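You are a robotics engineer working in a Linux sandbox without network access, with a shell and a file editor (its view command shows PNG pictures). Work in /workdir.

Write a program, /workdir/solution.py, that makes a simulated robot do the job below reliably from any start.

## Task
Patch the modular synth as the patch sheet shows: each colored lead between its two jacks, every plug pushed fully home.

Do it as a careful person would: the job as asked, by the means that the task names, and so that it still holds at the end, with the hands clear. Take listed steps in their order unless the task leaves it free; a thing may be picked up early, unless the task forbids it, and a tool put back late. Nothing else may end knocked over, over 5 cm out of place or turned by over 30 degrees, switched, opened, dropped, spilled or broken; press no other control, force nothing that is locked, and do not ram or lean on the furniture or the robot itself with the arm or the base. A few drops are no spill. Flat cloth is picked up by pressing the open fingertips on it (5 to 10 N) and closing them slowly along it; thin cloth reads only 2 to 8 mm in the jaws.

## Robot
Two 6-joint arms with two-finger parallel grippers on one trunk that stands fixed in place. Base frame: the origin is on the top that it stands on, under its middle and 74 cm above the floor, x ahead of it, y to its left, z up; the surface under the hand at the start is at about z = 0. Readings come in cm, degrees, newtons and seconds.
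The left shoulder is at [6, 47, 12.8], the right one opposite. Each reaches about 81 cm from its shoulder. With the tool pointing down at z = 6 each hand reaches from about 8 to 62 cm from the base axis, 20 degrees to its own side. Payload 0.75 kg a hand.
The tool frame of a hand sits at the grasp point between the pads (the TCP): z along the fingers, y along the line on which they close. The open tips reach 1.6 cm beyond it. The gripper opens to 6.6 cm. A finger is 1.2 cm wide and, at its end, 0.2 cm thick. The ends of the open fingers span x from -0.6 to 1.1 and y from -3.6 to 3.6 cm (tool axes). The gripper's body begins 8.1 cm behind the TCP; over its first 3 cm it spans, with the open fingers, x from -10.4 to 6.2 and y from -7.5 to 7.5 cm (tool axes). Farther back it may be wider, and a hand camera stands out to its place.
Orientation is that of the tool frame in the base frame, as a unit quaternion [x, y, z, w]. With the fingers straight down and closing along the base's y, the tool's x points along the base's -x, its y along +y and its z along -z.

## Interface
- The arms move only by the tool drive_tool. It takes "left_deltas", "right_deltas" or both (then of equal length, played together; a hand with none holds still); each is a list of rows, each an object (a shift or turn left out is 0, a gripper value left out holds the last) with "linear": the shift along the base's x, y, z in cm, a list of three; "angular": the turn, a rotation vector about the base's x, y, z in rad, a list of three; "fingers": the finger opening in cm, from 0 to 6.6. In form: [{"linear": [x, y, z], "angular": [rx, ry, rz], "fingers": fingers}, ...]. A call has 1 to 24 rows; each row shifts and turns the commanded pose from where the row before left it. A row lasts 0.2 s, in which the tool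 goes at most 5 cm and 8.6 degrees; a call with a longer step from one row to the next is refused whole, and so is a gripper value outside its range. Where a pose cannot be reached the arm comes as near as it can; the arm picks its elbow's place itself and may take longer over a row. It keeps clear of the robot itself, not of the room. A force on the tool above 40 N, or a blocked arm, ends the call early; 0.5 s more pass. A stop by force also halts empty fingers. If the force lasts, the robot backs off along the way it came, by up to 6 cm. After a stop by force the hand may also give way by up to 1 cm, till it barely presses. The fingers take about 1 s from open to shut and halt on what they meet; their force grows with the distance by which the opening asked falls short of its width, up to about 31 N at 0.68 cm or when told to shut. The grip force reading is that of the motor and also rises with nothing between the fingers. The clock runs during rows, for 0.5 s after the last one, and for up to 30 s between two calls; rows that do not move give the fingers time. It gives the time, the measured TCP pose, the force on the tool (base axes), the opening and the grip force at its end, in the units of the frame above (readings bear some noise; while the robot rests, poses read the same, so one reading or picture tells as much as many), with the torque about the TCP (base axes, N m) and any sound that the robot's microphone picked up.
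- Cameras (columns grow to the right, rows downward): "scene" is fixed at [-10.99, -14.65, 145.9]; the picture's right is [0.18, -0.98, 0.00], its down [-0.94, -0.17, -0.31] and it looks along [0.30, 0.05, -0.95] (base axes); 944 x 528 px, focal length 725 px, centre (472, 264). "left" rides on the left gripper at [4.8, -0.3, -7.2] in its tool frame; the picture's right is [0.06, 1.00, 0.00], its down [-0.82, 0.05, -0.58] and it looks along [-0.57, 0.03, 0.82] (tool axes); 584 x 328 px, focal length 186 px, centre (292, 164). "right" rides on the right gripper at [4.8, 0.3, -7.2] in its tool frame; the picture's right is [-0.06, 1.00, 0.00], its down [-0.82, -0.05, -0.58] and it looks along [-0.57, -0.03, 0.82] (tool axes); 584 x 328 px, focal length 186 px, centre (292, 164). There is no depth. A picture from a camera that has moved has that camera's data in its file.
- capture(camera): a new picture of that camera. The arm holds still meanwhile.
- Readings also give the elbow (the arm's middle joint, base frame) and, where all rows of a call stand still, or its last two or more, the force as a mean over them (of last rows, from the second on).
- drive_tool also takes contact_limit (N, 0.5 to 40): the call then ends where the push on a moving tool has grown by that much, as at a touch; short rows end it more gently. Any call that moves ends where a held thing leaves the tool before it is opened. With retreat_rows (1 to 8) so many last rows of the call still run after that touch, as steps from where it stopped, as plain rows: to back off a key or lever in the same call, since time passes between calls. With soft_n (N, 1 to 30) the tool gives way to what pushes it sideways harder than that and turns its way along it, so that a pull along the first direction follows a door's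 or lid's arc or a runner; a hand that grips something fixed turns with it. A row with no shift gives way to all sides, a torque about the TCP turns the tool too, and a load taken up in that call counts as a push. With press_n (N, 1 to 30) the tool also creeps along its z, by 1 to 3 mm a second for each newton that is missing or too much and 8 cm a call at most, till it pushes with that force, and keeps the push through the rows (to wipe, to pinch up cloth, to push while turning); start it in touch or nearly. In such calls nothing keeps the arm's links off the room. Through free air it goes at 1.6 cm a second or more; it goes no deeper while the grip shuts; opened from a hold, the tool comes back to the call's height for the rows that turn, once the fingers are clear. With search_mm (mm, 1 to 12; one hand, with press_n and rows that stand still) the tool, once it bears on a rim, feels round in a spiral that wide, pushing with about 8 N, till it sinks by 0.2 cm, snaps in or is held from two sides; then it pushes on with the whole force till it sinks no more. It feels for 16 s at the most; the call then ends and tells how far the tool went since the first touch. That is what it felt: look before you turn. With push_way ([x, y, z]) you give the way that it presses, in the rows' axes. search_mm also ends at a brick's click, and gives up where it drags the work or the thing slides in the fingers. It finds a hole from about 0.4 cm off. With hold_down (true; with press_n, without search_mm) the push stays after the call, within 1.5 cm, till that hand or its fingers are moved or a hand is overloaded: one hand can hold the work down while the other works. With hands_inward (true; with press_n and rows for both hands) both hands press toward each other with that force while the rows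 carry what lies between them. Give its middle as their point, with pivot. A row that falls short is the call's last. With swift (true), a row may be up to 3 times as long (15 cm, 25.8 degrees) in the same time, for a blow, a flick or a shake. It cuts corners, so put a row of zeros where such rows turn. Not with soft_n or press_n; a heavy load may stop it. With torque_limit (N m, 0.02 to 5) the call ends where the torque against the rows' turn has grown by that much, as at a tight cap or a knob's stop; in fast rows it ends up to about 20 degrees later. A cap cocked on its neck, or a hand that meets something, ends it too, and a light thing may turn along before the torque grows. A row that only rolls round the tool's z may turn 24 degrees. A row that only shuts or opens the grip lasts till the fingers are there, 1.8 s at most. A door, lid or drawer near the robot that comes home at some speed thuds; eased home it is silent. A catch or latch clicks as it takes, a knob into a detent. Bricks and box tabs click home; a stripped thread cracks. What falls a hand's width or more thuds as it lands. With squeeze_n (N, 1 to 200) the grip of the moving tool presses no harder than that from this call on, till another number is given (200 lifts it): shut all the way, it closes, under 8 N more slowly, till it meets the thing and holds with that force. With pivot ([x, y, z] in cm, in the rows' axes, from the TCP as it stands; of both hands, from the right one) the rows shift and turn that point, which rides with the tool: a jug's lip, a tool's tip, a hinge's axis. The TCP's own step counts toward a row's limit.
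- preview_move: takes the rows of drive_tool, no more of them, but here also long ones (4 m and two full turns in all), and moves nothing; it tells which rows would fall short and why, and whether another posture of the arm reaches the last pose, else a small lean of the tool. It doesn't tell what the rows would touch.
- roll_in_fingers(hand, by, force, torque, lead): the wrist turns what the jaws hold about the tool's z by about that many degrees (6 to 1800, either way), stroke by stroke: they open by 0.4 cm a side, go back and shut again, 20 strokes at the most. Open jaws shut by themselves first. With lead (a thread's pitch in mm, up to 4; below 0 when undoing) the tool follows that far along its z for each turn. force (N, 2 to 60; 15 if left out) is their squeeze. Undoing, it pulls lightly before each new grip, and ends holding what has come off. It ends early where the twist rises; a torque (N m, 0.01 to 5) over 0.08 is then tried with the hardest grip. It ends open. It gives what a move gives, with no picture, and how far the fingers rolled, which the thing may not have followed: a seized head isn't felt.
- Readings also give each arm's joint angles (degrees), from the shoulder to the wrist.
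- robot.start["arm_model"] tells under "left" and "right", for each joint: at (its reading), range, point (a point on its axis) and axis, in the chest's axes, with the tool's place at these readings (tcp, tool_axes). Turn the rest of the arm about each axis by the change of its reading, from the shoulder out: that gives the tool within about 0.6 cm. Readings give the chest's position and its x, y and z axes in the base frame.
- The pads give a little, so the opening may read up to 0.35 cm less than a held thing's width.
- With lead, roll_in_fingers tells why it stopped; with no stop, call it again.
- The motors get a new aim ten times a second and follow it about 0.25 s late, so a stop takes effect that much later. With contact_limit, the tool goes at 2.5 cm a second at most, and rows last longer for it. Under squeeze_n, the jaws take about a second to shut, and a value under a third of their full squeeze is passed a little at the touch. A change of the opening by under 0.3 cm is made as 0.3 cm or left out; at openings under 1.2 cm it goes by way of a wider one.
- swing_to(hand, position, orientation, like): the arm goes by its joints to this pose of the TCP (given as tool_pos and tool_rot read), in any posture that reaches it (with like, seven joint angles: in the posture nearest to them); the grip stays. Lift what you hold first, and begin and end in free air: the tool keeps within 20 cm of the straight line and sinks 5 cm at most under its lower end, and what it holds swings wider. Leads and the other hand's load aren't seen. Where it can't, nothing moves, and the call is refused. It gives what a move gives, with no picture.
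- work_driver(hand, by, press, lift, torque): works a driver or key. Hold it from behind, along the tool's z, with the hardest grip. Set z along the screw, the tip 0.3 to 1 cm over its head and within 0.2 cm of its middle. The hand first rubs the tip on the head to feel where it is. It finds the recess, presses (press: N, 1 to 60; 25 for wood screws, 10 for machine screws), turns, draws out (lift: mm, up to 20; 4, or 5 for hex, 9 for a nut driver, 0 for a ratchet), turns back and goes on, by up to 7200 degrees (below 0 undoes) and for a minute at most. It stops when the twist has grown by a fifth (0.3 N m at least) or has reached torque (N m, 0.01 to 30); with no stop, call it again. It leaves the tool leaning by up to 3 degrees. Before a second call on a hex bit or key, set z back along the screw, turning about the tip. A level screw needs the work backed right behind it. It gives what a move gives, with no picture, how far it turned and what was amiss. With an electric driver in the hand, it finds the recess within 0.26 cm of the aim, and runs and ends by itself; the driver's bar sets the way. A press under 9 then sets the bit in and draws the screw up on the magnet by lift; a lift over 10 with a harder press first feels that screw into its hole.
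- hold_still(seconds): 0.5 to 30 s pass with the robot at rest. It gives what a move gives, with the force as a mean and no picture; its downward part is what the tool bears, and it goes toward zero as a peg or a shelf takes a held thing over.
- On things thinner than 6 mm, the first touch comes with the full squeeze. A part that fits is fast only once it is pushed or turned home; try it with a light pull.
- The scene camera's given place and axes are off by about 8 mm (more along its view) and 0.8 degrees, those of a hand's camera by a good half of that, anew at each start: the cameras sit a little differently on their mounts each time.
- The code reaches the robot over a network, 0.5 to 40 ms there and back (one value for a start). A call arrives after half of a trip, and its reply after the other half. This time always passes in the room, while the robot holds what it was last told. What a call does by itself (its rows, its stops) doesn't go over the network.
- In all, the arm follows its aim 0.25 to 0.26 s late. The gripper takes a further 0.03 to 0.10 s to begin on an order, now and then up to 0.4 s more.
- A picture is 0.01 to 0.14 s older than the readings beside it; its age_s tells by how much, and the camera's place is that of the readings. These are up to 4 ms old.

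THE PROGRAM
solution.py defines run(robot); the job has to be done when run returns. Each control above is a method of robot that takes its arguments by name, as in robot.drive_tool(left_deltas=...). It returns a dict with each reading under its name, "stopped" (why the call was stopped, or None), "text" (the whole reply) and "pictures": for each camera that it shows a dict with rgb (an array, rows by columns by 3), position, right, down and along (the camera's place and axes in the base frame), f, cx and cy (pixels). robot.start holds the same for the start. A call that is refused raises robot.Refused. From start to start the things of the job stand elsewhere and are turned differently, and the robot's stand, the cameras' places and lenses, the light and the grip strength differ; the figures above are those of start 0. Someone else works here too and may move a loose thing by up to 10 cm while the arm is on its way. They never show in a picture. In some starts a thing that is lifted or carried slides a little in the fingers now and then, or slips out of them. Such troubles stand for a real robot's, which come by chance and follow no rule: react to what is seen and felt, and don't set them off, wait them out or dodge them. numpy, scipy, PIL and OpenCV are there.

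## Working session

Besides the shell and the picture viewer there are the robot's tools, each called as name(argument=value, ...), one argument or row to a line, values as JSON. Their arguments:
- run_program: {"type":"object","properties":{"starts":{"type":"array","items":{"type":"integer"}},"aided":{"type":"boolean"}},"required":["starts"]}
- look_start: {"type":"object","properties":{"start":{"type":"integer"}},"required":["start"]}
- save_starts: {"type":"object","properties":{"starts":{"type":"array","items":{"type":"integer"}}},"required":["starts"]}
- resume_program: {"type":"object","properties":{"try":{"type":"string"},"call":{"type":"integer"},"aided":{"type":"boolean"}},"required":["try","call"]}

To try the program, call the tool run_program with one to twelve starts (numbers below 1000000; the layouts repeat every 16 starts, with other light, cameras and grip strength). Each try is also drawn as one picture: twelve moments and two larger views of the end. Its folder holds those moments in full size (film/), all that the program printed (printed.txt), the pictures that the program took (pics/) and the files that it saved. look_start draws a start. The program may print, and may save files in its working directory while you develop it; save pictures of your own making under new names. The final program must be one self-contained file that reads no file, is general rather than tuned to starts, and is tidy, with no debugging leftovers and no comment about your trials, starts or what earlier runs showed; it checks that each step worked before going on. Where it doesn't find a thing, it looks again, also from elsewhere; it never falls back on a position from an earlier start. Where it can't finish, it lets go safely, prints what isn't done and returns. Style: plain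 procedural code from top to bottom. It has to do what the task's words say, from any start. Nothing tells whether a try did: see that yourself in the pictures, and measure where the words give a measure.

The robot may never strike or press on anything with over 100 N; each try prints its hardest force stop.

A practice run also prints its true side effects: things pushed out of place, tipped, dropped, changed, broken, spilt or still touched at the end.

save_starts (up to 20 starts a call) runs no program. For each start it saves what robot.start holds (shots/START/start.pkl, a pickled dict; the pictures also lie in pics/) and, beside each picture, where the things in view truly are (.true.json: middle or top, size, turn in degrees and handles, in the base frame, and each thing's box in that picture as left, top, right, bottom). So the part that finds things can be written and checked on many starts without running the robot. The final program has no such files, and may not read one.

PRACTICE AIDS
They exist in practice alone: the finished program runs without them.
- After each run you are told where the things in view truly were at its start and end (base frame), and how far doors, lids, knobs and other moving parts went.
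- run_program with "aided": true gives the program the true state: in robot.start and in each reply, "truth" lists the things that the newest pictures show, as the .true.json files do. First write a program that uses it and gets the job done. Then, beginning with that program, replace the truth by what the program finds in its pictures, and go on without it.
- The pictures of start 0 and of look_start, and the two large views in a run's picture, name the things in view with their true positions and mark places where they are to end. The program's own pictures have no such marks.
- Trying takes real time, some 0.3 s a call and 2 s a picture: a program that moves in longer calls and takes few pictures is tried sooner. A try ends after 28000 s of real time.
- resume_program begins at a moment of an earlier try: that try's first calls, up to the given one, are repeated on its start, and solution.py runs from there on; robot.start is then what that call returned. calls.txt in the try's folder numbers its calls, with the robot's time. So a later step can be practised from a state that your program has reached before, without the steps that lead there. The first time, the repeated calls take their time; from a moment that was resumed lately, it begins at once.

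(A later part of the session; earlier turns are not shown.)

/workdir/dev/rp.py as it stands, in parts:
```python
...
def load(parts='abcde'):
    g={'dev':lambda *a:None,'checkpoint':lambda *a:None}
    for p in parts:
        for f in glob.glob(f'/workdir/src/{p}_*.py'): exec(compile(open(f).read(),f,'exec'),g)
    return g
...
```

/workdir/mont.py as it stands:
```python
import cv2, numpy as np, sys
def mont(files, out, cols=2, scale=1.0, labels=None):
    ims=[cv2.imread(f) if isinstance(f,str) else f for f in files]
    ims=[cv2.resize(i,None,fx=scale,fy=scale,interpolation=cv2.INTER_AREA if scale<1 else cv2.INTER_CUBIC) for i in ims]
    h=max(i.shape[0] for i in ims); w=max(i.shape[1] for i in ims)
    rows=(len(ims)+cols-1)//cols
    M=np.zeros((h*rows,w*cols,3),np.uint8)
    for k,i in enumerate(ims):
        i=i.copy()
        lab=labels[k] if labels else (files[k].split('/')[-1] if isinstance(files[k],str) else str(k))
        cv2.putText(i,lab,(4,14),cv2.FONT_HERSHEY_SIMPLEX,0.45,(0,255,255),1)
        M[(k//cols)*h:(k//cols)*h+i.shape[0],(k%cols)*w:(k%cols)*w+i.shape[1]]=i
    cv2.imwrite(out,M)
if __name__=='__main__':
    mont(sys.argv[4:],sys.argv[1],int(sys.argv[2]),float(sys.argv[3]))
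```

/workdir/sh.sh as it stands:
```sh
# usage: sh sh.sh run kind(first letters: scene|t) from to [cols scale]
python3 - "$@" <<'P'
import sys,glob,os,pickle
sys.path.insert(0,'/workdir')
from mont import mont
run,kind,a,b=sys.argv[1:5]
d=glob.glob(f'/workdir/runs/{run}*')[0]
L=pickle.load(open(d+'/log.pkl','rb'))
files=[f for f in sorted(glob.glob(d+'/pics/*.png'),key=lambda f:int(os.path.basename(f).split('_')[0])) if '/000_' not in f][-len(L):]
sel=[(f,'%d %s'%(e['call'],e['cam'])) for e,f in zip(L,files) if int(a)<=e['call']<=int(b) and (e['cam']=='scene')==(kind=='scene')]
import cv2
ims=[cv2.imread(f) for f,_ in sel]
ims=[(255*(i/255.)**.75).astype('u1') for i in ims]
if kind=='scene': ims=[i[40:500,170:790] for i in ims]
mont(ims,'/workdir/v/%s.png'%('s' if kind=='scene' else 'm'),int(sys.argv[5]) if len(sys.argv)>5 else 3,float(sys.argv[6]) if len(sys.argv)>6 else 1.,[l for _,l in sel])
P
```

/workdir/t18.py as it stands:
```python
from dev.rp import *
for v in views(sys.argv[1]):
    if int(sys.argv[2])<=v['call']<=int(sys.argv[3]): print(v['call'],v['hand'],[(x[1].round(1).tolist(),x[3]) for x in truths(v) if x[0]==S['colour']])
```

```bash
cd /workdir && grep -v "^\[[0-9]* [0-9]*s\]    \(bear\|far\|near\|gripped\)" runs/020*/dev.txt | cut -c1-170 | head -190
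```

```text
[34 48s] resumed 0.00
[34 48s] == checkpoint blue [] ['FILTER OUT', 'AMP IN']
[37 53s] search blue left [38. 38.  0.] ((3.45 left [34.48 37.    0.71]))
[37 53s] pick left ([34.48 37.    0.71] [ 0.25  0.97 -0.  ]) (0.00 35 [0. 0. 1.])
[45 65s]    in hand left [-0.16  0.02  1.02] 33.79 -0.00 1.00 1.24
[45 65s] == checkpoint blue ['left'] ['FILTER OUT', 'AMP IN']
[46 70s] dangle left [18.11  7.4   5.  ]
[51 81s]    hanging ([19.76  5.18  4.48] [-0.06 -0.2  -0.98]) 1.44 [19.47 13.16 40.14]
[53 85s]    hanging ([20.24  7.03  3.37] [-0.06 -0.22 -0.97]) 0.35 [19.44 13.2  40.2 ]
[55 88s]    hanging ([19.88  8.78  3.14] [-0.08 -0.19 -0.98]) 0.11 [19.44 13.2  40.2 ]
[57 92s]    hanging ([19.63  8.81  3.36] [-0.07 -0.14 -0.99]) 0.29 [19.46 13.17 40.27]
[57 92s] pick right ([19.63  8.81  3.36] [-0.07 -0.14 -0.99]) (0.00 35 [-0.17 -0.98  0.  ])
[65 101s] pick right ([18.83  7.78  4.74] [-0.02 -0.22 -0.98]) (0.00 35 [-0.17 -0.98  0.  ])
[70 106s] pick right ([18.84  7.77  4.51] [-0.02 -0.15 -0.99]) (0.80 35 [-0.34 -0.94  0.  ])
[79 115s]    in hand right [0.2  0.01 1.04] 33.11 0.00 1.00 1.21
[79 115s] == checkpoint blue ['left', 'right'] ['FILTER OUT', 'AMP IN']
[79 115s] heading right AMP IN (0.00 5.61 2.51)
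[80 117s] together 4.76 6.55 5.15
[84 122s]    in hand right [ 0.2  -0.01  0.93] 33.34 0.01 1.00 1.21
[86 124s]    in hand right [ 0.22 -0.02  0.93] 33.61 0.02 1.00 1.21
[93 130s]    over (0 0) 0.27
[101 136s]    stands AMP IN [-0.06  0.05  2.13] [ 0.05 -0.02 -1.  ] 1.00
[104 140s] == checkpoint blue ['left'] ['FILTER OUT']
[104 140s] heading left FILTER OUT (0.00 -24.42 2.19)
[108 146s]    in hand left [-0.36  0.01  1.55] 26.05 0.01 1.00 1.23
[110 148s]    in hand left [-0.36  0.01  1.56] 26.17 0.01 1.00 1.23
[113 150s]    over (0 0) 0.08
[121 157s]    stands FILTER OUT [0.   0.04 2.19] [ 0.02 -0.   -1.  ] 1.00
[124 162s] == checkpoint blue [] []
[124 162s] heading left FILTER OUT (0.00 -24.42 3.40)
[126 163s]    stands FILTER OUT [ 0.06 -0.02  1.96] [ 0.02 -0.01 -1.  ] 0.97
[138 173s]    >> ['heard: snap']
[142 178s]    stands FILTER OUT [ 0.02 -0.03  0.05] [-0.03  0.   -1.  ] 0.94
[143 180s] home FILTER OUT 0.05
[144 180s] heading right AMP IN (0.00 5.58 3.40)
[147 188s]    stands AMP IN [0.17 0.   1.97] [-0.02 -0.01 -1.  ] 1.00
[158 198s]    >> ['heard: snap']
[162 202s]    stands AMP IN [ 0.06  0.   -0.11] [-0.01  0.01 -1.  ] 0.99
[163 204s] home AMP IN -0.11
[164 204s] == checkpoint yellow [] ['SEQ PITCH', 'OSC PITCH']
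[167 210s] search yellow left [37.71 39.13  0.  ] ((3.76 left [37.62 39.33  0.61]) (4.18 left [41.8  39.33  0.63]))
[167 210s] pick left ([37.62 39.33  0.61] [-0.03  1.    0.02]) (0.00 35 [0. 0. 1.])
[175 220s]    in hand left [-0.13 -0.    1.15] 33.62 0.02 1.00 1.22
[175 220s] == checkpoint yellow ['left'] ['SEQ PITCH', 'OSC PITCH']
[176 225s] dangle left [18.13  7.45  5.  ]
[181 237s]    hanging ([18.82  7.17  3.  ] [-0.17 -0.34 -0.92]) 0.13 [19.47 13.15 39.97]
[183 240s]    hanging ([21.77  7.56  3.23] [-0.12 -0.27 -0.96]) 0.27 [19.47 13.15 39.91]
[185 243s]    hanging ([21.59 10.21  2.18] [-0.22 -0.38 -0.9 ]) -0.61 [19.45 13.19 39.98]
[187 246s]    hanging ([20.51  9.05  2.65] [-0.18 -0.33 -0.93]) -0.24 [19.45 13.19 39.98]
[189 249s]    hanging ([20.31  8.68  3.04] [-0.15 -0.29 -0.95]) 0.11 [19.46 13.16 39.99]
[189 249s] pick right ([20.31  8.68  3.04] [-0.15 -0.29 -0.95]) (0.00 35 [-0.17 -0.98  0.  ])
[191 252s] pick right ([19.31  7.41  4.53] [-0.07 -0.23 -0.97]) (0.00 35 [-0.17 -0.98  0.  ])
[200 260s]    in hand right [ 0.03 -0.04  0.91] 34.63 -0.00 1.00 1.21
[200 260s] == checkpoint yellow ['left', 'right'] ['SEQ PITCH', 'OSC PITCH']
[200 260s] heading right OSC PITCH (0.00 5.58 2.28)
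[201 262s] together 2.24 6.09 5.15
[205 267s]    in hand right [ 0.05 -0.07  0.91] 34.09 0.00 0.97 1.21
[207 269s]    in hand right [ 0.21 -0.04  0.66] 38.05 -0.01 0.87 1.21
[212 273s]    over (0 0) 0.12
[220 279s]    stands OSC PITCH [-0.01 -0.05  1.83] [ 0.02  0.01 -1.  ] 0.99
[223 284s] == checkpoint yellow ['left'] ['SEQ PITCH']
[223 284s] heading left SEQ PITCH (7.58 -24.39 0.89)
[227 291s]    in hand left [-0.17 -0.01  1.18] 31.21 0.00 1.00 1.24
[229 293s]    in hand left [-0.21 -0.03  1.44] 30.55 0.01 1.00 1.24
[234 296s]    over (0 0) 0.11
[241 302s]    stands SEQ PITCH [ 0.1  -0.01  1.54] [-0.03  0.03 -1.  ] 1.00
[244 306s] == checkpoint yellow [] []
[244 306s] heading left SEQ PITCH (7.58 -24.39 0.89)
[246 308s]    stands SEQ PITCH [ 0.07 -0.01  1.58] [ 0.03 -0.01 -1.  ] 1.00
[254 314s]    >> ['heard: snap']
[258 320s]    stands SEQ PITCH [ 0.03 -0.   -0.1 ] [ 0. -0. -1.] 0.99
[259 321s] home SEQ PITCH -0.10
[260 321s] heading right OSC PITCH (7.58 5.61 0.89)
[264 331s]    stands OSC PITCH [0.17 0.11 1.93] [-0.01 -0.04 -1.  ] 1.00
[276 341s]    >> ['heard: snap']
[280 347s]    stands OSC PITCH [ 0.   -0.01 -0.09] [-0.   -0.01 -1.  ] 1.00
[281 348s] home OSC PITCH -0.09
[282 348s] == checkpoint red [] ['OSC RAMP', 'FILTER IN']
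[285 354s] search red left [34.84 47.2   0.  ] ((114.90 left [35.92 54.24  2.98]) (34.84 left [39.35 51.08  9.02]) (3.84 left [29.67 51.12 10.  ]) (30.11 left [39.63 68.3
[285 354s] pick left ([29.67 51.12 10.  ] [-0.34 -0.29 -0.89]) (0.00 35 [-0.17  0.98  0.  ])
[287 360s] pick left ([39.63 68.3   2.11] [ 0.7   0.29 -0.66]) (0.00 35 [-0.17  0.98  0.  ])
[293 379s] search red left [32. 56.  0.] ((27.85 left [36.6  54.72  0.56]))
[293 379s] pick left ([36.6  54.72  0.56] [ 0.67 -0.73 -0.09]) (0.00 35 [0. 0. 1.])
[298 389s] pick left ([37.34 54.88  0.67] [ 0.47 -0.88  0.03]) (0.00 35 [0. 0. 1.])
[305 395s] pick left ([37.89 56.36  0.3 ] [ 0.48 -0.87 -0.01]) (0.00 35 [0. 0. 1.])
[313 406s] search red left [38. 38.  0.] ((21.70 left [31.37 51.8   0.77]) (29.47 left [38.82 65.25  0.67]) (26.26 left [30.76 65.24  0.68]) (28.25 left [34.7  65.17  0.6
[313 406s] pick left ([31.37 51.8   0.77] [ 0.62 -0.78 -0.03]) (0.00 35 [0. 0. 1.])
[315 411s] pick left ([28.52 52.77  0.69] [-0.44 -0.9   0.02]) (0.00 35 [0. 0. 1.])
[322 420s] pick left ([28.8  54.62  0.16] [-0.48 -0.88  0.  ]) (0.00 35 [0. 0. 1.])
[328 425s] pick left ([30.76 65.24  0.68] [ 0.52  0.85 -0.05]) (0.00 35 [0. 0. 1.])
[334 436s] pick left ([30.8  65.36  0.71] [ 0.5   0.87 -0.04]) (0.00 35 [0. 0. 1.])
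[339 441s] pick left ([30.93 65.18  0.54] [ 0.57  0.82 -0.06]) (0.00 35 [0. 0. 1.])
[346 450s] search red left [24. 38.  0.] ((20.47 left [18.89 47.34 11.22]) (94.84 left [21.14 65.15  0.68]) (30.50 left [21.35 51.65  0.77]) (30.03 left [28.79 61.46  0.7
[346 450s] pick left ([18.89 47.34 11.22] [-0.26 -0.16 -0.95]) (0.00 35 [-0.17  0.98  0.  ])
[348 456s] pick left ([28.79 61.46  0.79] [ 0.48  0.86 -0.15]) (0.00 35 [0. 0. 1.])
[350 460s] pick left ([29.63 62.75  0.33] [ 0.58  0.82 -0.04]) (0.00 35 [0. 0. 1.])
[358 467s] !! lost left 0.00
[361 471s] pick left ([29.72 62.94  0.83] [ 0.59  0.8  -0.1 ]) (0.00 35 [0. 0. 1.])
[370 479s] !! lost left 0.00
[375 488s] search red left [50. 36.  0.] ((24.70 left [47.84 63.24  0.68]))
[375 488s] pick left ([47.84 63.24  0.68] [ 0.56  0.82 -0.09]) (0.00 35 [0. 0. 1.])
[377 494s] pick left ([47.64 62.63  1.53] [-0.8  -0.56  0.24]) (50.00 15 [0. 0. 1.])
[379 501s] pick left ([49.58 60.95  0.84] [ 0.53 -0.84  0.06]) (0.00 35 [0. 0. 1.])
[387 514s] search red left [42. 10.  0.] ()
[389 516s] search red left [27. 10.  0.] ()
[391 519s] search red left [13. 26.  0.] ((12.47 left [14.93 45.74 10.33]))
[391 519s] pick left ([14.93 45.74 10.33] [ 0.54  0.49 -0.68]) (6.40 35 [0.94 0.34 0.  ])
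[393 525s] pick left ([20.69 49.97  6.12] [ 0.2  -0.98  0.04]) (0.00 35 [0. 0. 1.])
[396 534s] pick left ([21.02 52.54  0.78] [-0.37 -0.93 -0.07]) (0.00 35 [0. 0. 1.])
[404 547s] search red left [15.  6.  0.] ()
[407 554s] search red right [ 42. -10.   0.] ()
[409 556s] search red right [ 27. -10.   0.] ((12.08 right [ 23.99 -45.2    0.69]) (2.40 right [ 24.02 -40.36   0.66]))
[409 556s] pick right ([ 24.02 -40.36   0.66] [-1.    0.09 -0.02]) (0.00 35 [0. 0. 1.])
[417 566s]    in hand right [ 0.07 -0.1   1.2 ] 34.25 0.02 0.95 1.24
[417 566s] == checkpoint red ['right'] ['OSC RAMP', 'FILTER IN']
[418 570s] dangle right [ 13.56 -20.24   5.  ]
[423 582s]    hanging ([ 18.69 -21.78   4.89] [ 0.2  -0.   -0.98]) 1.85 [ 12.78 -26.17  40.3 ]
[425 586s]    hanging ([ 18.37 -22.53   5.03] [ 0.19 -0.11 -0.98]) 2.01 [ 12.78 -26.17  40.36]
[427 589s]    hanging ([ 14.83 -24.16   3.19] [-0.07  0.26 -0.96]) 0.20 [ 12.78 -26.17  40.36]
[429 592s]    hanging ([ 15.58 -23.05   4.  ] [-0.02  0.18 -0.98]) 0.95 [ 12.78 -26.17  40.36]
[431 595s]    hanging ([ 15.77 -22.84   4.26] [-0.    0.15 -0.99]) 1.19 [ 12.78 -26.17  40.36]
[431 595s] pick left ([ 15.77 -22.84   4.26] [-0.    0.15 -0.99]) (0.00 35 [-0.17  0.98  0.  ])
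[440 604s]    in hand left [0.02 0.06 1.1 ] 38.83 -0.02 1.00 1.25
[440 604s] == checkpoint red ['right', 'left'] ['OSC RAMP', 'FILTER IN']
[440 604s] heading left OSC RAMP (12.70 -14.39 0.75)
[441 606s] together 2.85 6.33 4.10
[445 611s]    in hand left [-0.03  0.01  1.12] 38.66 -0.00 1.00 1.25
[447 613s]    in hand left [0.01 0.03 1.12] 39.48 -0.01 1.00 1.25
[453 618s]    over (0 0) 0.13
[461 624s]    stands OSC RAMP [0.03 0.03 1.88] [ 0.05 -0.02 -1.  ] 1.00
[464 629s] == checkpoint red ['right'] ['FILTER IN']
[464 629s] heading right FILTER IN (11.71 0.61 0.72)
[468 636s]    in hand right [0.12 0.03 1.21] 31.98 -0.02 1.00 1.24
[470 638s]    in hand right [-0.15 -0.01  1.64] 28.45 -0.01 1.00 1.24
[473 641s]    over (0 0) 0.07
[481 647s]    stands FILTER IN [-0.09 -0.01  2.14] [ 0.05 -0.   -1.  ] 1.00
[484 651s] == checkpoint red [] []
[484 651s] heading right FILTER IN (7.58 5.62 0.89)
[486 653s]    stands FILTER IN [0.18 0.   2.01] [-0.03 -0.01 -1.  ] 1.00
[495 660s]    >> ['heard: snap']
[499 665s]    stands FILTER IN [ 0.04  0.01 -0.11] [-0.    0.01 -1.  ] 1.00
[500 667s] home FILTER IN -0.11
[501 667s] heading left OSC RAMP (7.58 -24.38 0.89)
[505 678s]    stands OSC RAMP [ 0.01 -0.07  2.01] [ 0.01  0.04 -1.  ] 0.90
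[513 684s]    >> ['stopped in row 1 (left hand): the held thing left the tool; the commanded pose is now the measured one']
[514 686s]    >> ['stopped in row 2 (left hand): the held thing left the tool; the commanded pose is now the measured one']
[518 692s]    stands OSC RAMP [ 0.1  -0.04  1.84] [ 0.    0.04 -1.  ] 0.79
[524 697s]    >> ['stopped in row 1 (left hand): the held thing left the tool; the commanded pose is now the measured one']
[528 702s]    stands OSC RAMP [ 0.14 -0.08  1.59] [ 0.    0.03 -1.  ] 0.82
[536 709s]    >> ['heard: snap']
[540 714s]    stands OSC RAMP [ 0.05 -0.04  0.06] [ 0.03 -0.04 -1.  ] 1.00
[541 716s] home OSC RAMP 0.06
[542 716s] == checkpoint orange [] ['ENV OUT', 'AMP LEVEL']
[544 719s] search orange left [46.33 37.09  0.  ] ()
[546 721s] search orange left [50. 36.  0.] ()
[548 723s] search orange left [38. 38.  0.] ()
[550 726s] search orange left [42. 10.  0.] ((4.64 left [46.38 37.15  0.57]) (5.04 left [50.42 35.56  0.59]))
[550 726s] pick left ([46.38 37.15  0.57] [ 0.36  0.93 -0.  ]) (0.00 35 [0. 0. 1.])
[558 737s]    in hand left [-0.06 -0.06  1.05] 33.95 0.02 1.00 1.24
[558 737s] == checkpoint orange ['left'] ['ENV OUT', 'AMP LEVEL']
[560 744s] dangle left [18.13  7.38  5.  ]
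[565 755s]    hanging ([19.86 12.1   2.62] [-0.15 -0.13 -0.98]) -0.42 [19.53 13.   40.21]
[567 758s]    hanging ([18.96 10.07  3.03] [-0.2  -0.3  -0.93]) 0.14 [19.54 12.98 40.17]
[569 762s]    hanging ([19.32 10.46  3.14] [-0.22 -0.29 -0.93]) 0.23 [19.52 13.02 40.23]
[569 762s] pick right ([19.32 10.46  3.14] [-0.22 -0.29 -0.93]) (0.00 35 [-0.17 -0.98  0.  ])
[571 765s] pick right ([19.46  6.8   4.86] [-0.08 -0.22 -0.97]) (0.00 35 [-0.17 -0.98  0.  ])
[580 773s]    in hand right [-0.01 -0.12  1.01] 34.10 0.03 0.91 1.22
[580 773s] == checkpoint orange ['left', 'right'] ['ENV OUT', 'AMP LEVEL']
[580 773s] heading right AMP LEVEL (0.00 5.62 2.27)
[581 775s] together 3.79 6.38 5.19
[585 780s]    in hand right [ 0.03 -0.02  0.92] 35.21 -0.01 0.66 1.22
[587 782s]    in hand right [0.12 0.08 0.88] 36.33 -0.01 0.70 1.22
[593 787s]    over (0 0) 0.08
[596 789s]    >> ['stopped in row 2 (right hand): the held thing left the tool; the commanded pose is now the measured one']
[597 790s]    stands AMP LEVEL [ 0.09 -0.21  2.99] [-0.02  0.03 -1.  ] 0.67
[600 793s]    in hand right [-1.15  0.1   0.9 ] 37.57 0.12 0.70 1.28
[604 796s]    over (0.30 0) 0.06
[612 802s]    stands AMP LEVEL [0.03 0.15 2.83] [ 0.01 -0.04 -1.  ] 0.59
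[615 805s]    in hand right [-1.21  0.04  0.9 ] 38.04 0.03 0.73 1.27
[619 808s]    over (-0.30 0) 0.07
[627 815s]    stands AMP LEVEL [ 0.14 -0.01  2.87] [-0.04 -0.03 -1.  ] 0.96
[630 817s]    in hand right [-1.29  0.09  0.96] 38.77 0.06 1.00 1.27
[633 820s]    over (0 0.25) 0.08
[641 826s]    stands AMP LEVEL [0.15 0.12 2.7 ] [-0.06 -0.07 -1.  ] 1.00
[644 828s]    in hand right [-1.24  0.    1.02] 33.03 -0.03 0.98 1.27
[648 832s]    over (0 -0.25) 0.11
[656 838s]    stands AMP LEVEL [ 0.31 -0.02  2.76] [-0.11  0.03 -0.99] 0.99
[659 841s]    in hand right [-1.39 -0.01  0.98] 34.15 -0.01 0.97 1.27
[662 843s]    over (0.60 0) 0.07
[670 850s]    stands AMP LEVEL [-0.03  0.01  2.22] [ 0.    0.02 -1.  ] 0.69
```

View /workdir/runs/020_start0/film.png

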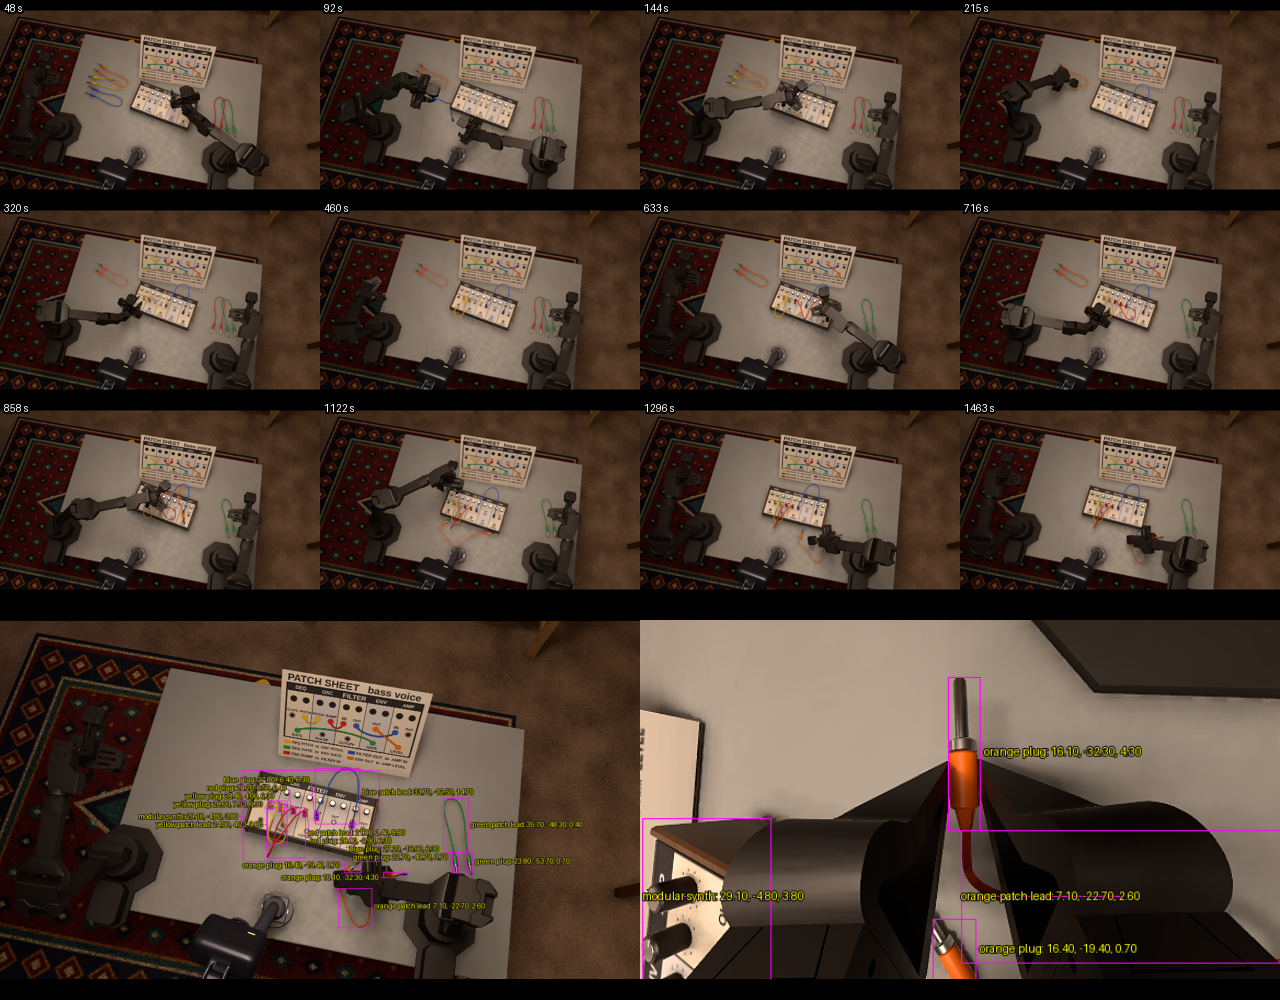

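```bash
cd /workdir && grep -v "^\[[0-9]* [0-9]*s\]    \(bear\|far\|near\|gripped\|hanging\)" runs/020*/dev.txt | cut -c1-150 | tail -n +169 | head -90; grep "bear" runs/020*/dev.txt | cut -c1-120 | head -50
```

```text
[648 832s]    over (0 -0.25) 0.11
[656 838s]    stands AMP LEVEL [ 0.31 -0.02  2.76] [-0.11  0.03 -0.99] 0.99
[659 841s]    in hand right [-1.39 -0.01  0.98] 34.15 -0.01 0.97 1.27
[662 843s]    over (0.60 0) 0.07
[670 850s]    stands AMP LEVEL [-0.03  0.01  2.22] [ 0.    0.02 -1.  ] 0.69
[673 854s] == checkpoint orange ['left'] ['ENV OUT']
[673 854s] heading left ENV OUT (3.11 -29.37 1.39)
[677 860s]    in hand left [-0.05 -0.05  1.04] 28.99 0.01 1.00 1.24
[677 860s]    no panel
[678 865s] laid down left [19.45  9.19  5.84]
[681 876s] == checkpoint orange [] ['ENV OUT']
[681 876s] pick right ([ 23.64 -21.91   7.4 ] [-0. -0. -1.]) (0.00 35 [-0.17 -0.98  0.  ])
[683 879s] pick right ([  3.   -18.77   4.64] [ 0.37 -0.87 -0.33]) (4.00 31 [0. 0. 1.])
[688 892s] search orange left [19.45  9.19  0.  ] ((10.61 left [19.67  7.93  0.58]) (22.61 right [19.67  7.93  0.58]))
[688 892s] pick left ([19.67  7.93  0.58] [ 1.    0.03 -0.02]) (0.00 35 [0. 0. 1.])
[691 902s] pick right ([19.67  7.93  0.58] [ 1.    0.03 -0.02]) None
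[694 912s] search orange left [15.  6.  0.] ()
[696 914s] search orange left [27. 10.  0.] ()
[699 920s] search orange right [15. -6.  0.] ((18.63 left [ 16.34 -15.41   0.64]) (1.63 right [ 16.34 -15.41   0.64]))
[699 920s] pick right ([ 16.34 -15.41   0.64] [ 0.21 -0.98 -0.01]) (0.00 35 [0. 0. 1.])
[706 929s]    >> ['stopped in row 1 (right hand): the arm was blocked (hand on something outside); the commanded pose is now the measured one']
[711 934s] !! lost right 0.00
[714 939s] pick right ([ 16.48 -15.52   0.52] [ 0.18 -0.98 -0.  ]) (0.00 35 [0. 0. 1.])
[717 940s]    >> ['stopped in row 5 (right hand): the force on the tool passed its limit at 50 N (the readings are from after the stop); the commanded
[717 942s] pick left ([ 16.34 -15.41   0.64] [ 0.21 -0.98 -0.01]) None
[720 948s] search orange left [13. 26.  0.] ()
[723 954s] search orange right [ 27. -10.   0.] ()
[726 959s] search orange left [24. 38.  0.] ()
[729 964s] search orange right [ 13. -26.   0.] ()
[732 970s] search orange left [42. 10.  0.] ()
[735 977s] search orange right [ 42. -10.   0.] ()
[738 983s] search orange left [38. 38.  0.] ()
[741 987s] search orange right [ 24. -38.   0.] ((28.00 right [ 28.   -61.37   9.21]) (2.92 right [ 29.2  -64.81   1.56]))
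[741 987s] pick right ([ 29.2  -64.81   1.56] [-0.13  0.85 -0.51]) (0.00 35 [0. 0. 1.])
[743 991s] pick right ([ 28.   -61.37   9.21] [-0.18  0.23 -0.96]) (0.00 35 [-0.17 -0.98  0.  ])
[749 1005s] search orange left [32. 56.  0.] ()
[752 1009s] search orange right [ 38. -38.   0.] ((18.14 right [ 38.78 -61.17   8.51]) (3.94 right [ 39.41 -65.34   0.57]))
[752 1009s] pick right ([ 39.41 -65.34   0.57] [-0.04  1.   -0.02]) (0.00 35 [0. 0. 1.])
[754 1014s] pick right ([ 38.78 -61.17   8.51] [-0.16  0.99  0.03]) (0.00 35 [0. 0. 1.])
[759 1023s] search orange left [50. 36.  0.] ()
[762 1029s] search orange right [ 50. -36.   0.] ((4.82 right [ 48.16 -64.9    0.66]))
[762 1029s] pick right ([ 48.16 -64.9    0.66] [0.07 1.   0.04]) (0.00 35 [0. 0. 1.])
[766 1038s] search orange right [ 32. -56.   0.] ()
[766 1038s] == checkpoint orange [] ['ENV OUT']
[766 1038s] pick right ([ 23.64 -21.91   7.4 ] [-0. -0. -1.]) (0.00 35 [-0.17 -0.98  0.  ])
[770 1047s] search orange right [ 48.16 -64.9    0.  ] ()
[772 1050s] search orange right [ 32. -56.   0.] ()
[774 1053s] search orange right [ 50. -36.   0.] ((4.79 right [ 47.93 -65.     0.61]))
[774 1053s] pick right ([ 47.93 -65.     0.61] [0.06 1.   0.01]) (0.00 35 [0. 0. 1.])
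[778 1062s] search orange right [ 38. -38.   0.] ()
[780 1064s] search orange right [ 24. -38.   0.] ((2.91 right [ 29.06 -65.59   0.62]))
[780 1064s] pick right ([ 29.06 -65.59   0.62] [-0.16  0.99 -0.05]) (0.00 35 [0. 0. 1.])
[784 1074s] search orange right [ 42. -10.   0.] ()
[786 1076s] search orange right [ 27. -10.   0.] ()
[788 1079s] search orange right [ 13. -26.   0.] ()
[791 1086s] search orange left [42. 10.  0.] ()
[794 1093s] search orange right [15. -6.  0.] ((18.63 left [ 16.31 -15.47   0.58]) (1.63 right [ 16.31 -15.47   0.58]))
[794 1093s] pick right ([ 16.31 -15.47   0.58] [ 0.19 -0.98 -0.04]) (0.00 35 [0. 0. 1.])
[801 1101s]    >> ['stopped in row 1 (right hand): the force on the tool passed its limit at 40 N (the readings are from after the stop); the commande
[804 1104s]    >> ['stopped in row 1 (right hand): the held thing left the tool; the commanded pose is now the measured one']
[806 1107s] !! lost right 0.00
[809 1112s] pick right ([ 16.56 -15.61   0.53] [ 0.19 -0.98 -0.02]) (0.00 35 [0. 0. 1.])
[812 1113s]    >> ['stopped in row 5 (right hand): the force on the tool passed its limit at 50 N (the readings are from after the stop); the commande
[812 1114s] pick left ([ 16.31 -15.47   0.58] [ 0.19 -0.98 -0.04]) None
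[815 1122s] search orange left [27. 10.  0.] ()
[817 1124s] search orange left [15.  6.  0.] ()
[819 1127s] search orange left [50. 36.  0.] ()
[821 1129s] search orange left [38. 38.  0.] ()
[823 1132s] search orange left [13. 26.  0.] ()
[825 1134s] search orange left [24. 38.  0.] ()
[827 1136s] search orange left [32. 56.  0.] ()
[827 1136s] == checkpoint orange [] ['ENV OUT']
[828 1138s] pick right ([ 23.64 -21.91   7.4 ] [-0. -0. -1.]) (0.00 35 [-0.17 -0.98  0.  ])
[832 1147s] search orange right [ 15.95 -12.32   0.  ] ()
[834 1149s] search orange right [15. -6.  0.] ((18.63 left [ 16.26 -15.54   0.62]) (1.63 right [ 16.26 -15.54   0.62]))
[834 1149s] pick right ([ 16.26 -15.54   0.62] [ 0.21 -0.98 -0.03]) (0.00 35 [0. 0. 1.])
[841 1157s]    >> ['stopped in row 1 (right hand): the force on the tool passed its limit at 40 N (the readings are from after the stop); the commande
[846 1162s]    in hand right [-0.22  0.03  3.33] 40.45 0.10 1.00 1.06
[846 1162s] == checkpoint orange ['right'] ['ENV OUT']
[847 1162s]    >> ['stopped in row 3 (right hand): the held thing left the tool; the commanded pose is now the measured one']
[848 1168s] laid down right [ 13.59 -26.33   8.35]
[851 1174s] == checkpoint orange [] ['ENV OUT']
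[851 1174s] pick right ([ 23.64 -21.91   7.4 ] [-0. -0. -1.]) (0.00 35 [-0.17 -0.98  0.  ])
[853 1178s] pick right ([  0.28 -15.35   4.07] [-0.66  0.37 -0.65]) (3.20 35 [-0.77 -0.64  0.  ])
[861 1202s] search orange right [ 13.59 -26.33   0.  ] ((26.67 left [ 16.72 -15.99   1.5 ]) (18.67 right [ 16.72 -15.99   1.5 ]))
[861 1202s] pick right ([ 16.72 -15.99   1.5 ] [ 0.03 -0.96  0.29]) (17.00 27 [-0.25 -0.02  0.97])
[863 1207s] pick right ([ 16.82 -15.97   0.62] [ 0.08 -1.    0.  ]) (9.00 35 [-0.26 -0.02  0.97])
[876 1218s]    in hand right [-0.15  0.06  1.56] 35.31 -0.03 0.92 1.23
[876 1218s] == checkpoint orange ['right'] ['ENV OUT']
[876 1218s] heading right ENV OUT (0.00 5.63 1.77)
[96 132s]    bear 1 [ 0.13 -0.08 -0.84] (1.90 -0.30 4.40) 1.21
[97 133s]    bear 2 [ 0.24 -0.01 -0.91] (-0.60 -1.20 10.00) 1.21
[98 134s]    bear 3 [ 0.32  0.09 -0.91] (-1.20 0.00 11.10) 1.21
[99 135s]    bear 5 [ 0.37  0.11 -0.91] (0.00 -0.90 14.20) 1.20
[100 136s]    bear 7 [ 0.38  0.03 -0.93] (1.10 -1.50 15.80) 1.20
[116 153s]    bear 1 [-0.09  0.06 -0.91] (0.30 2.30 4.10) 1.23
[117 154s]    bear 2 [-0.06 -0.09 -0.81] (-2.20 2.50 8.30) 1.23
[118 155s]    bear 3 [-0.01 -0.05 -0.84] (-1.60 3.80 9.60) 1.23
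[119 156s]    bear 5 [ 0.01 -0.05 -0.79] (-0.90 5.50 10.60) 1.23
[120 157s]    bear 7 [ 0.06 -0.04 -0.83] (-1.80 3.10 13.00) 1.23
[134 170s]    bear 1 [-0.32  0.11  5.34] (-0.20 -1.20 1.40) 0.47
[135 171s]    bear 5 [-0.27  0.18  4.8 ] (0.90 2.40 5.30) 0.47
[136 172s]    bear 9 [-0.28  0.18  4.4 ] (0.80 -0.20 10.10) 0.48
[137 173s]    bear 13 [-0.26  0.16  3.91] (-0.40 -2.60 13.90) 0.48
[138 174s]    bear 17 [-0.31  0.23  3.16] (0.40 -1.60 16.40) 0.49
[153 194s]    bear 1 [0.06 0.01 5.23] (0.30 1.80 5.40) 0.43
[154 195s]    bear 5 [ 0.1  -0.12  4.74] (0.10 1.20 8.00) 0.43
[155 196s]    bear 9 [ 0.12 -0.03  4.45] (-1.20 1.20 14.60) 0.43
[156 197s]    bear 13 [ 0.15 -0.03  4.34] (-0.40 -1.40 21.00) 0.43
[157 198s]    bear 17 [ 0.12 -0.16  3.8 ] (0.40 1.60 18.10) 0.43
[158 198s]    bear 21 [ 0.01 -0.13  3.28] (-0.90 -0.70 24.90) 0.43
[215 275s]    bear 1 [ 0.13 -0.13 -0.96] (0.20 1.90 3.20) 1.20
[216 276s]    bear 2 [ 0.17 -0.13 -1.11] (-1.20 -3.60 6.80) 1.20
[217 277s]    bear 3 [ 0.26 -0.13 -1.16] (-0.20 -2.00 8.20) 1.20
[218 278s]    bear 5 [ 0.26 -0.13 -1.16] (0.10 -0.60 10.90) 1.20
[219 279s]    bear 7 [ 0.27 -0.1  -1.32] (0.70 -0.60 11.20) 1.21
[237 299s]    bear 1 [-0.04  0.02 -0.98] (1.00 1.30 2.40) 1.24
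[238 300s]    bear 2 [ 0.1  -0.05 -1.19] (-1.80 2.50 10.10) 1.24
[239 301s]    bear 3 [ 0.15 -0.16 -1.31] (-0.90 0.70 10.00) 1.23
[240 302s]    bear 5 [ 0.16 -0.08 -1.57] (0.50 1.10 12.00) 1.23
[250 312s]    bear 1 [-0.12 -0.14  4.91] (0.20 -1.60 5.50) 0.47
[251 313s]    bear 5 [-0.1  -0.15  4.46] (-0.40 -0.20 8.50) 0.47
[252 314s]    bear 9 [-0.04 -0.17  4.29] (-0.40 0.40 14.60) 0.48
[253 314s]    bear 13 [ 0.08 -0.21  4.27] (0.30 -0.10 19.40) 0.48
[254 315s]    bear 17 [-0.01  0.07  3.13] (0.50 -0.20 16.30) 0.48
[271 338s]    bear 1 [ 0.2  -0.12  5.67] (0.20 1.10 2.60) 0.44
[272 339s]    bear 5 [ 0.2  -0.2   5.23] (0.10 1.80 5.40) 0.43
[273 340s]    bear 9 [ 0.21 -0.2   4.59] (-1.10 1.70 7.20) 0.43
[274 340s]    bear 13 [ 0.14 -0.06  4.33] (-1.20 2.60 16.30) 0.43
[275 341s]    bear 17 [ 0.18 -0.03  4.24] (-0.50 5.20 21.00) 0.43
[276 342s]    bear 21 [ 0.09 -0.24  3.23] (1.30 4.70 18.60) 0.45
[456 620s]    bear 1 [ 0.08 -0.06 -0.79] (1.40 -2.00 2.20) 1.25
[457 621s]    bear 2 [ 0.13 -0.03 -1.19] (0.20 -1.50 7.20) 1.25
[458 622s]    bear 3 [ 0.18 -0.07 -1.22] (0.00 -1.10 11.10) 1.25
[459 623s]    bear 5 [ 0.17 -0.02 -1.28] (0.40 -1.90 12.90) 1.25
[460 624s]    bear 7 [ 0.2  -0.07 -1.23] (-0.40 -1.40 14.20) 1.25
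[476 643s]    bear 1 [ 0.08 -0.12 -0.87] (-0.90 -0.10 6.40) 1.24
[477 644s]    bear 2 [ 0.12 -0.04 -0.85] (-2.10 -0.30 11.40) 1.24
[478 645s]    bear 3 [ 0.11 -0.09 -0.9 ] (-1.10 -1.50 11.60) 1.24
[479 646s]    bear 5 [ 0.14 -0.12 -0.93] (-1.80 -4.50 15.60) 1.24
```

```bash
cd /workdir && sh sh.sh 020 scene 0 800 4 0.62
```

```text
(no output)
```

View /workdir/v/s.png

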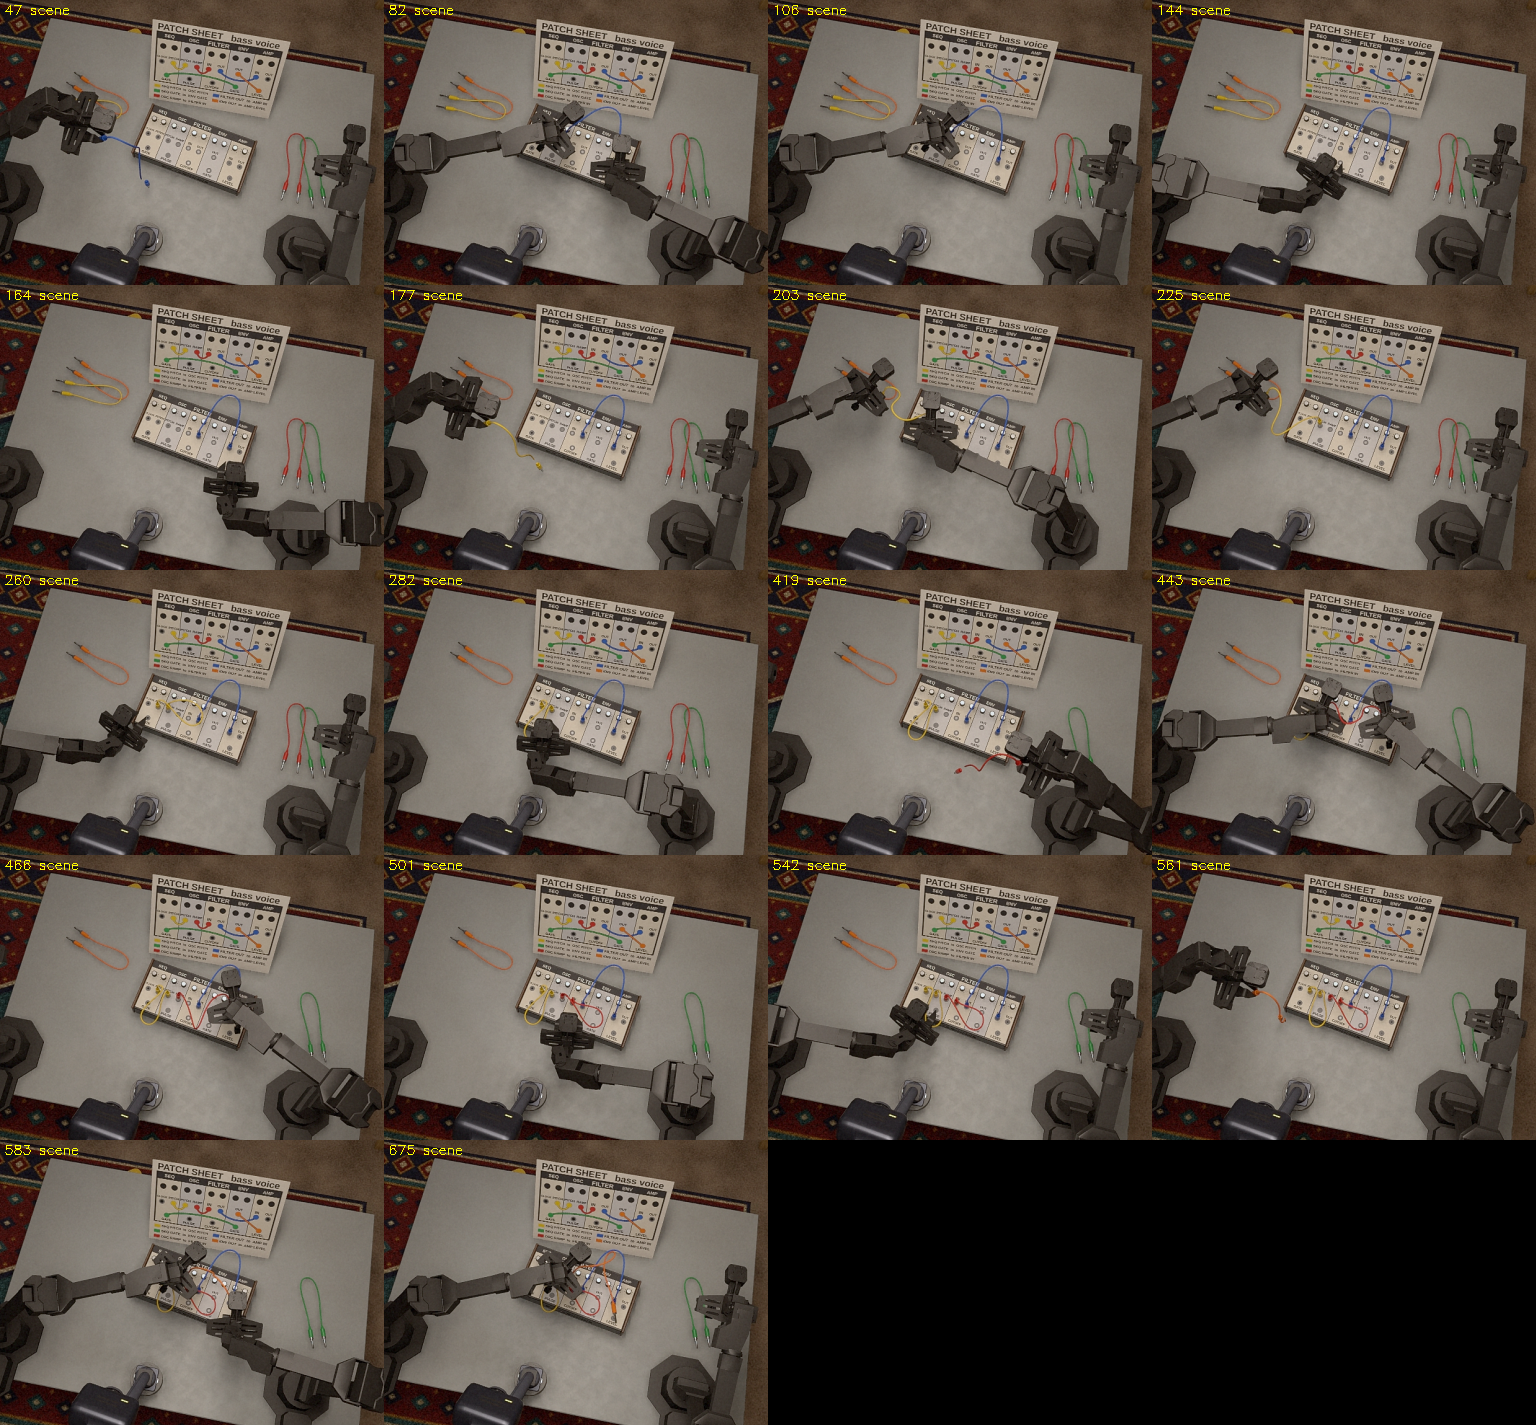

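```bash
cd /workdir && cat > t19.py <<'E'
import pickle,glob,sys,numpy as np
L=pickle.load(open(glob.glob(f'runs/{sys.argv[1]}*')[0]+'/log.pkl','rb'))
last=None
for e in L:
    for t in e['truth'] or []:
        if t['name']=='modular synth':
            c=np.r_[t['centre'][:2],t['yaw']+90]
            if last is None or np.abs(c-last).max()>.25: print(e['call'],c,e['state'][:3].round(2)); last=c
E
python3 t19.py 020; sh sh.sh 020 t 580 690 4 0.75; python3 t18.py 020 580 683 | cut -c1-120
```

```text
47 [ 31.3  -9.3 -10. ] [31.61 -9.02 -9.39]
683 [27.6 -4.2 -7. ] [31.64 -9.04 -9.37]
876 [29.  -4.7 -4. ] [31.64 -9.04 -9.37]
879 [29.1 -4.8 -3. ] [31.64 -9.04 -9.37]
580 right [([19.5, 13.7, 37.6], 32), ([19.2, 6.8, 9.0], 7)]
585 right [([29.1, -5.4, 17.7], 35), ([19.8, -22.1, 14.4], 8)]
587 right [([29.1, -5.4, 17.7], 35), ([22.8, -21.7, 11.4], 7)]
589 right [([29.1, -5.4, 17.7], 35), ([23.0, -21.8, 10.2], 6)]
594 right [([29.1, -5.4, 17.7], 35), ([22.9, -21.9, 10.0], 6)]
597 right [([29.0, -5.3, 17.7], 36), ([23.5, -22.0, 9.2], 4)]
600 right [([29.1, -5.5, 17.7], 35), ([23.6, -21.8, 12.3], 4)]
602 right [([29.1, -5.5, 17.7], 35), ([23.1, -22.2, 10.0], 8)]
605 right [([29.1, -5.4, 17.7], 35), ([22.9, -22.2, 9.9], 7)]
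612 right [([29.0, -5.4, 17.7], 35), ([23.1, -22.0, 9.2], 12)]
615 right [([29.0, -5.4, 17.7], 35), ([22.3, -22.3, 11.4], 13)]
617 right [([29.0, -5.4, 17.7], 35), ([22.2, -22.0, 9.9], 10)]
620 right [([29.0, -5.4, 17.7], 35), ([22.2, -22.0, 9.8], 10)]
627 right [([29.0, -5.4, 17.7], 35), ([22.4, -21.9, 9.2], 13)]
630 right [([29.0, -5.4, 17.7], 35), ([22.4, -21.7, 11.4], 14)]
632 right [([29.0, -5.4, 17.7], 35), ([22.4, -21.8, 10.0], 15)]
634 right [([29.0, -5.4, 17.7], 35), ([22.3, -21.8, 9.9], 15)]
641 right [([29.0, -5.4, 17.7], 35), ([22.6, -21.7, 9.1], 19)]
644 right [([29.0, -5.4, 17.7], 35), ([22.3, -22.3, 11.4], 21)]
646 right [([29.0, -5.4, 17.7], 35), ([22.5, -21.9, 9.9], 15)]
649 right [([29.0, -5.4, 17.7], 35), ([22.4, -22.1, 9.8], 15)]
656 right [([29.0, -5.4, 17.7], 35), ([22.7, -21.8, 9.1], 20)]
659 right [([29.0, -5.4, 17.7], 35), ([22.9, -21.7, 11.5], 21)]
661 right [([29.0, -5.4, 17.7], 35), ([22.9, -21.8, 9.9], 22)]
663 right [([29.0, -5.5, 17.7], 35), ([22.9, -21.7, 9.7], 22)]
670 right [([29.0, -5.4, 17.7], 35), ([23.3, -21.7, 9.0], 28)]
677 left [([26.6, -14.1, 14.5], 1), ([24.5, -21.7, 7.8], 62)]
683 right [([22.6, 3.0, 2.8], 25), ([20.1, -20.4, 0.7], 90)]
```

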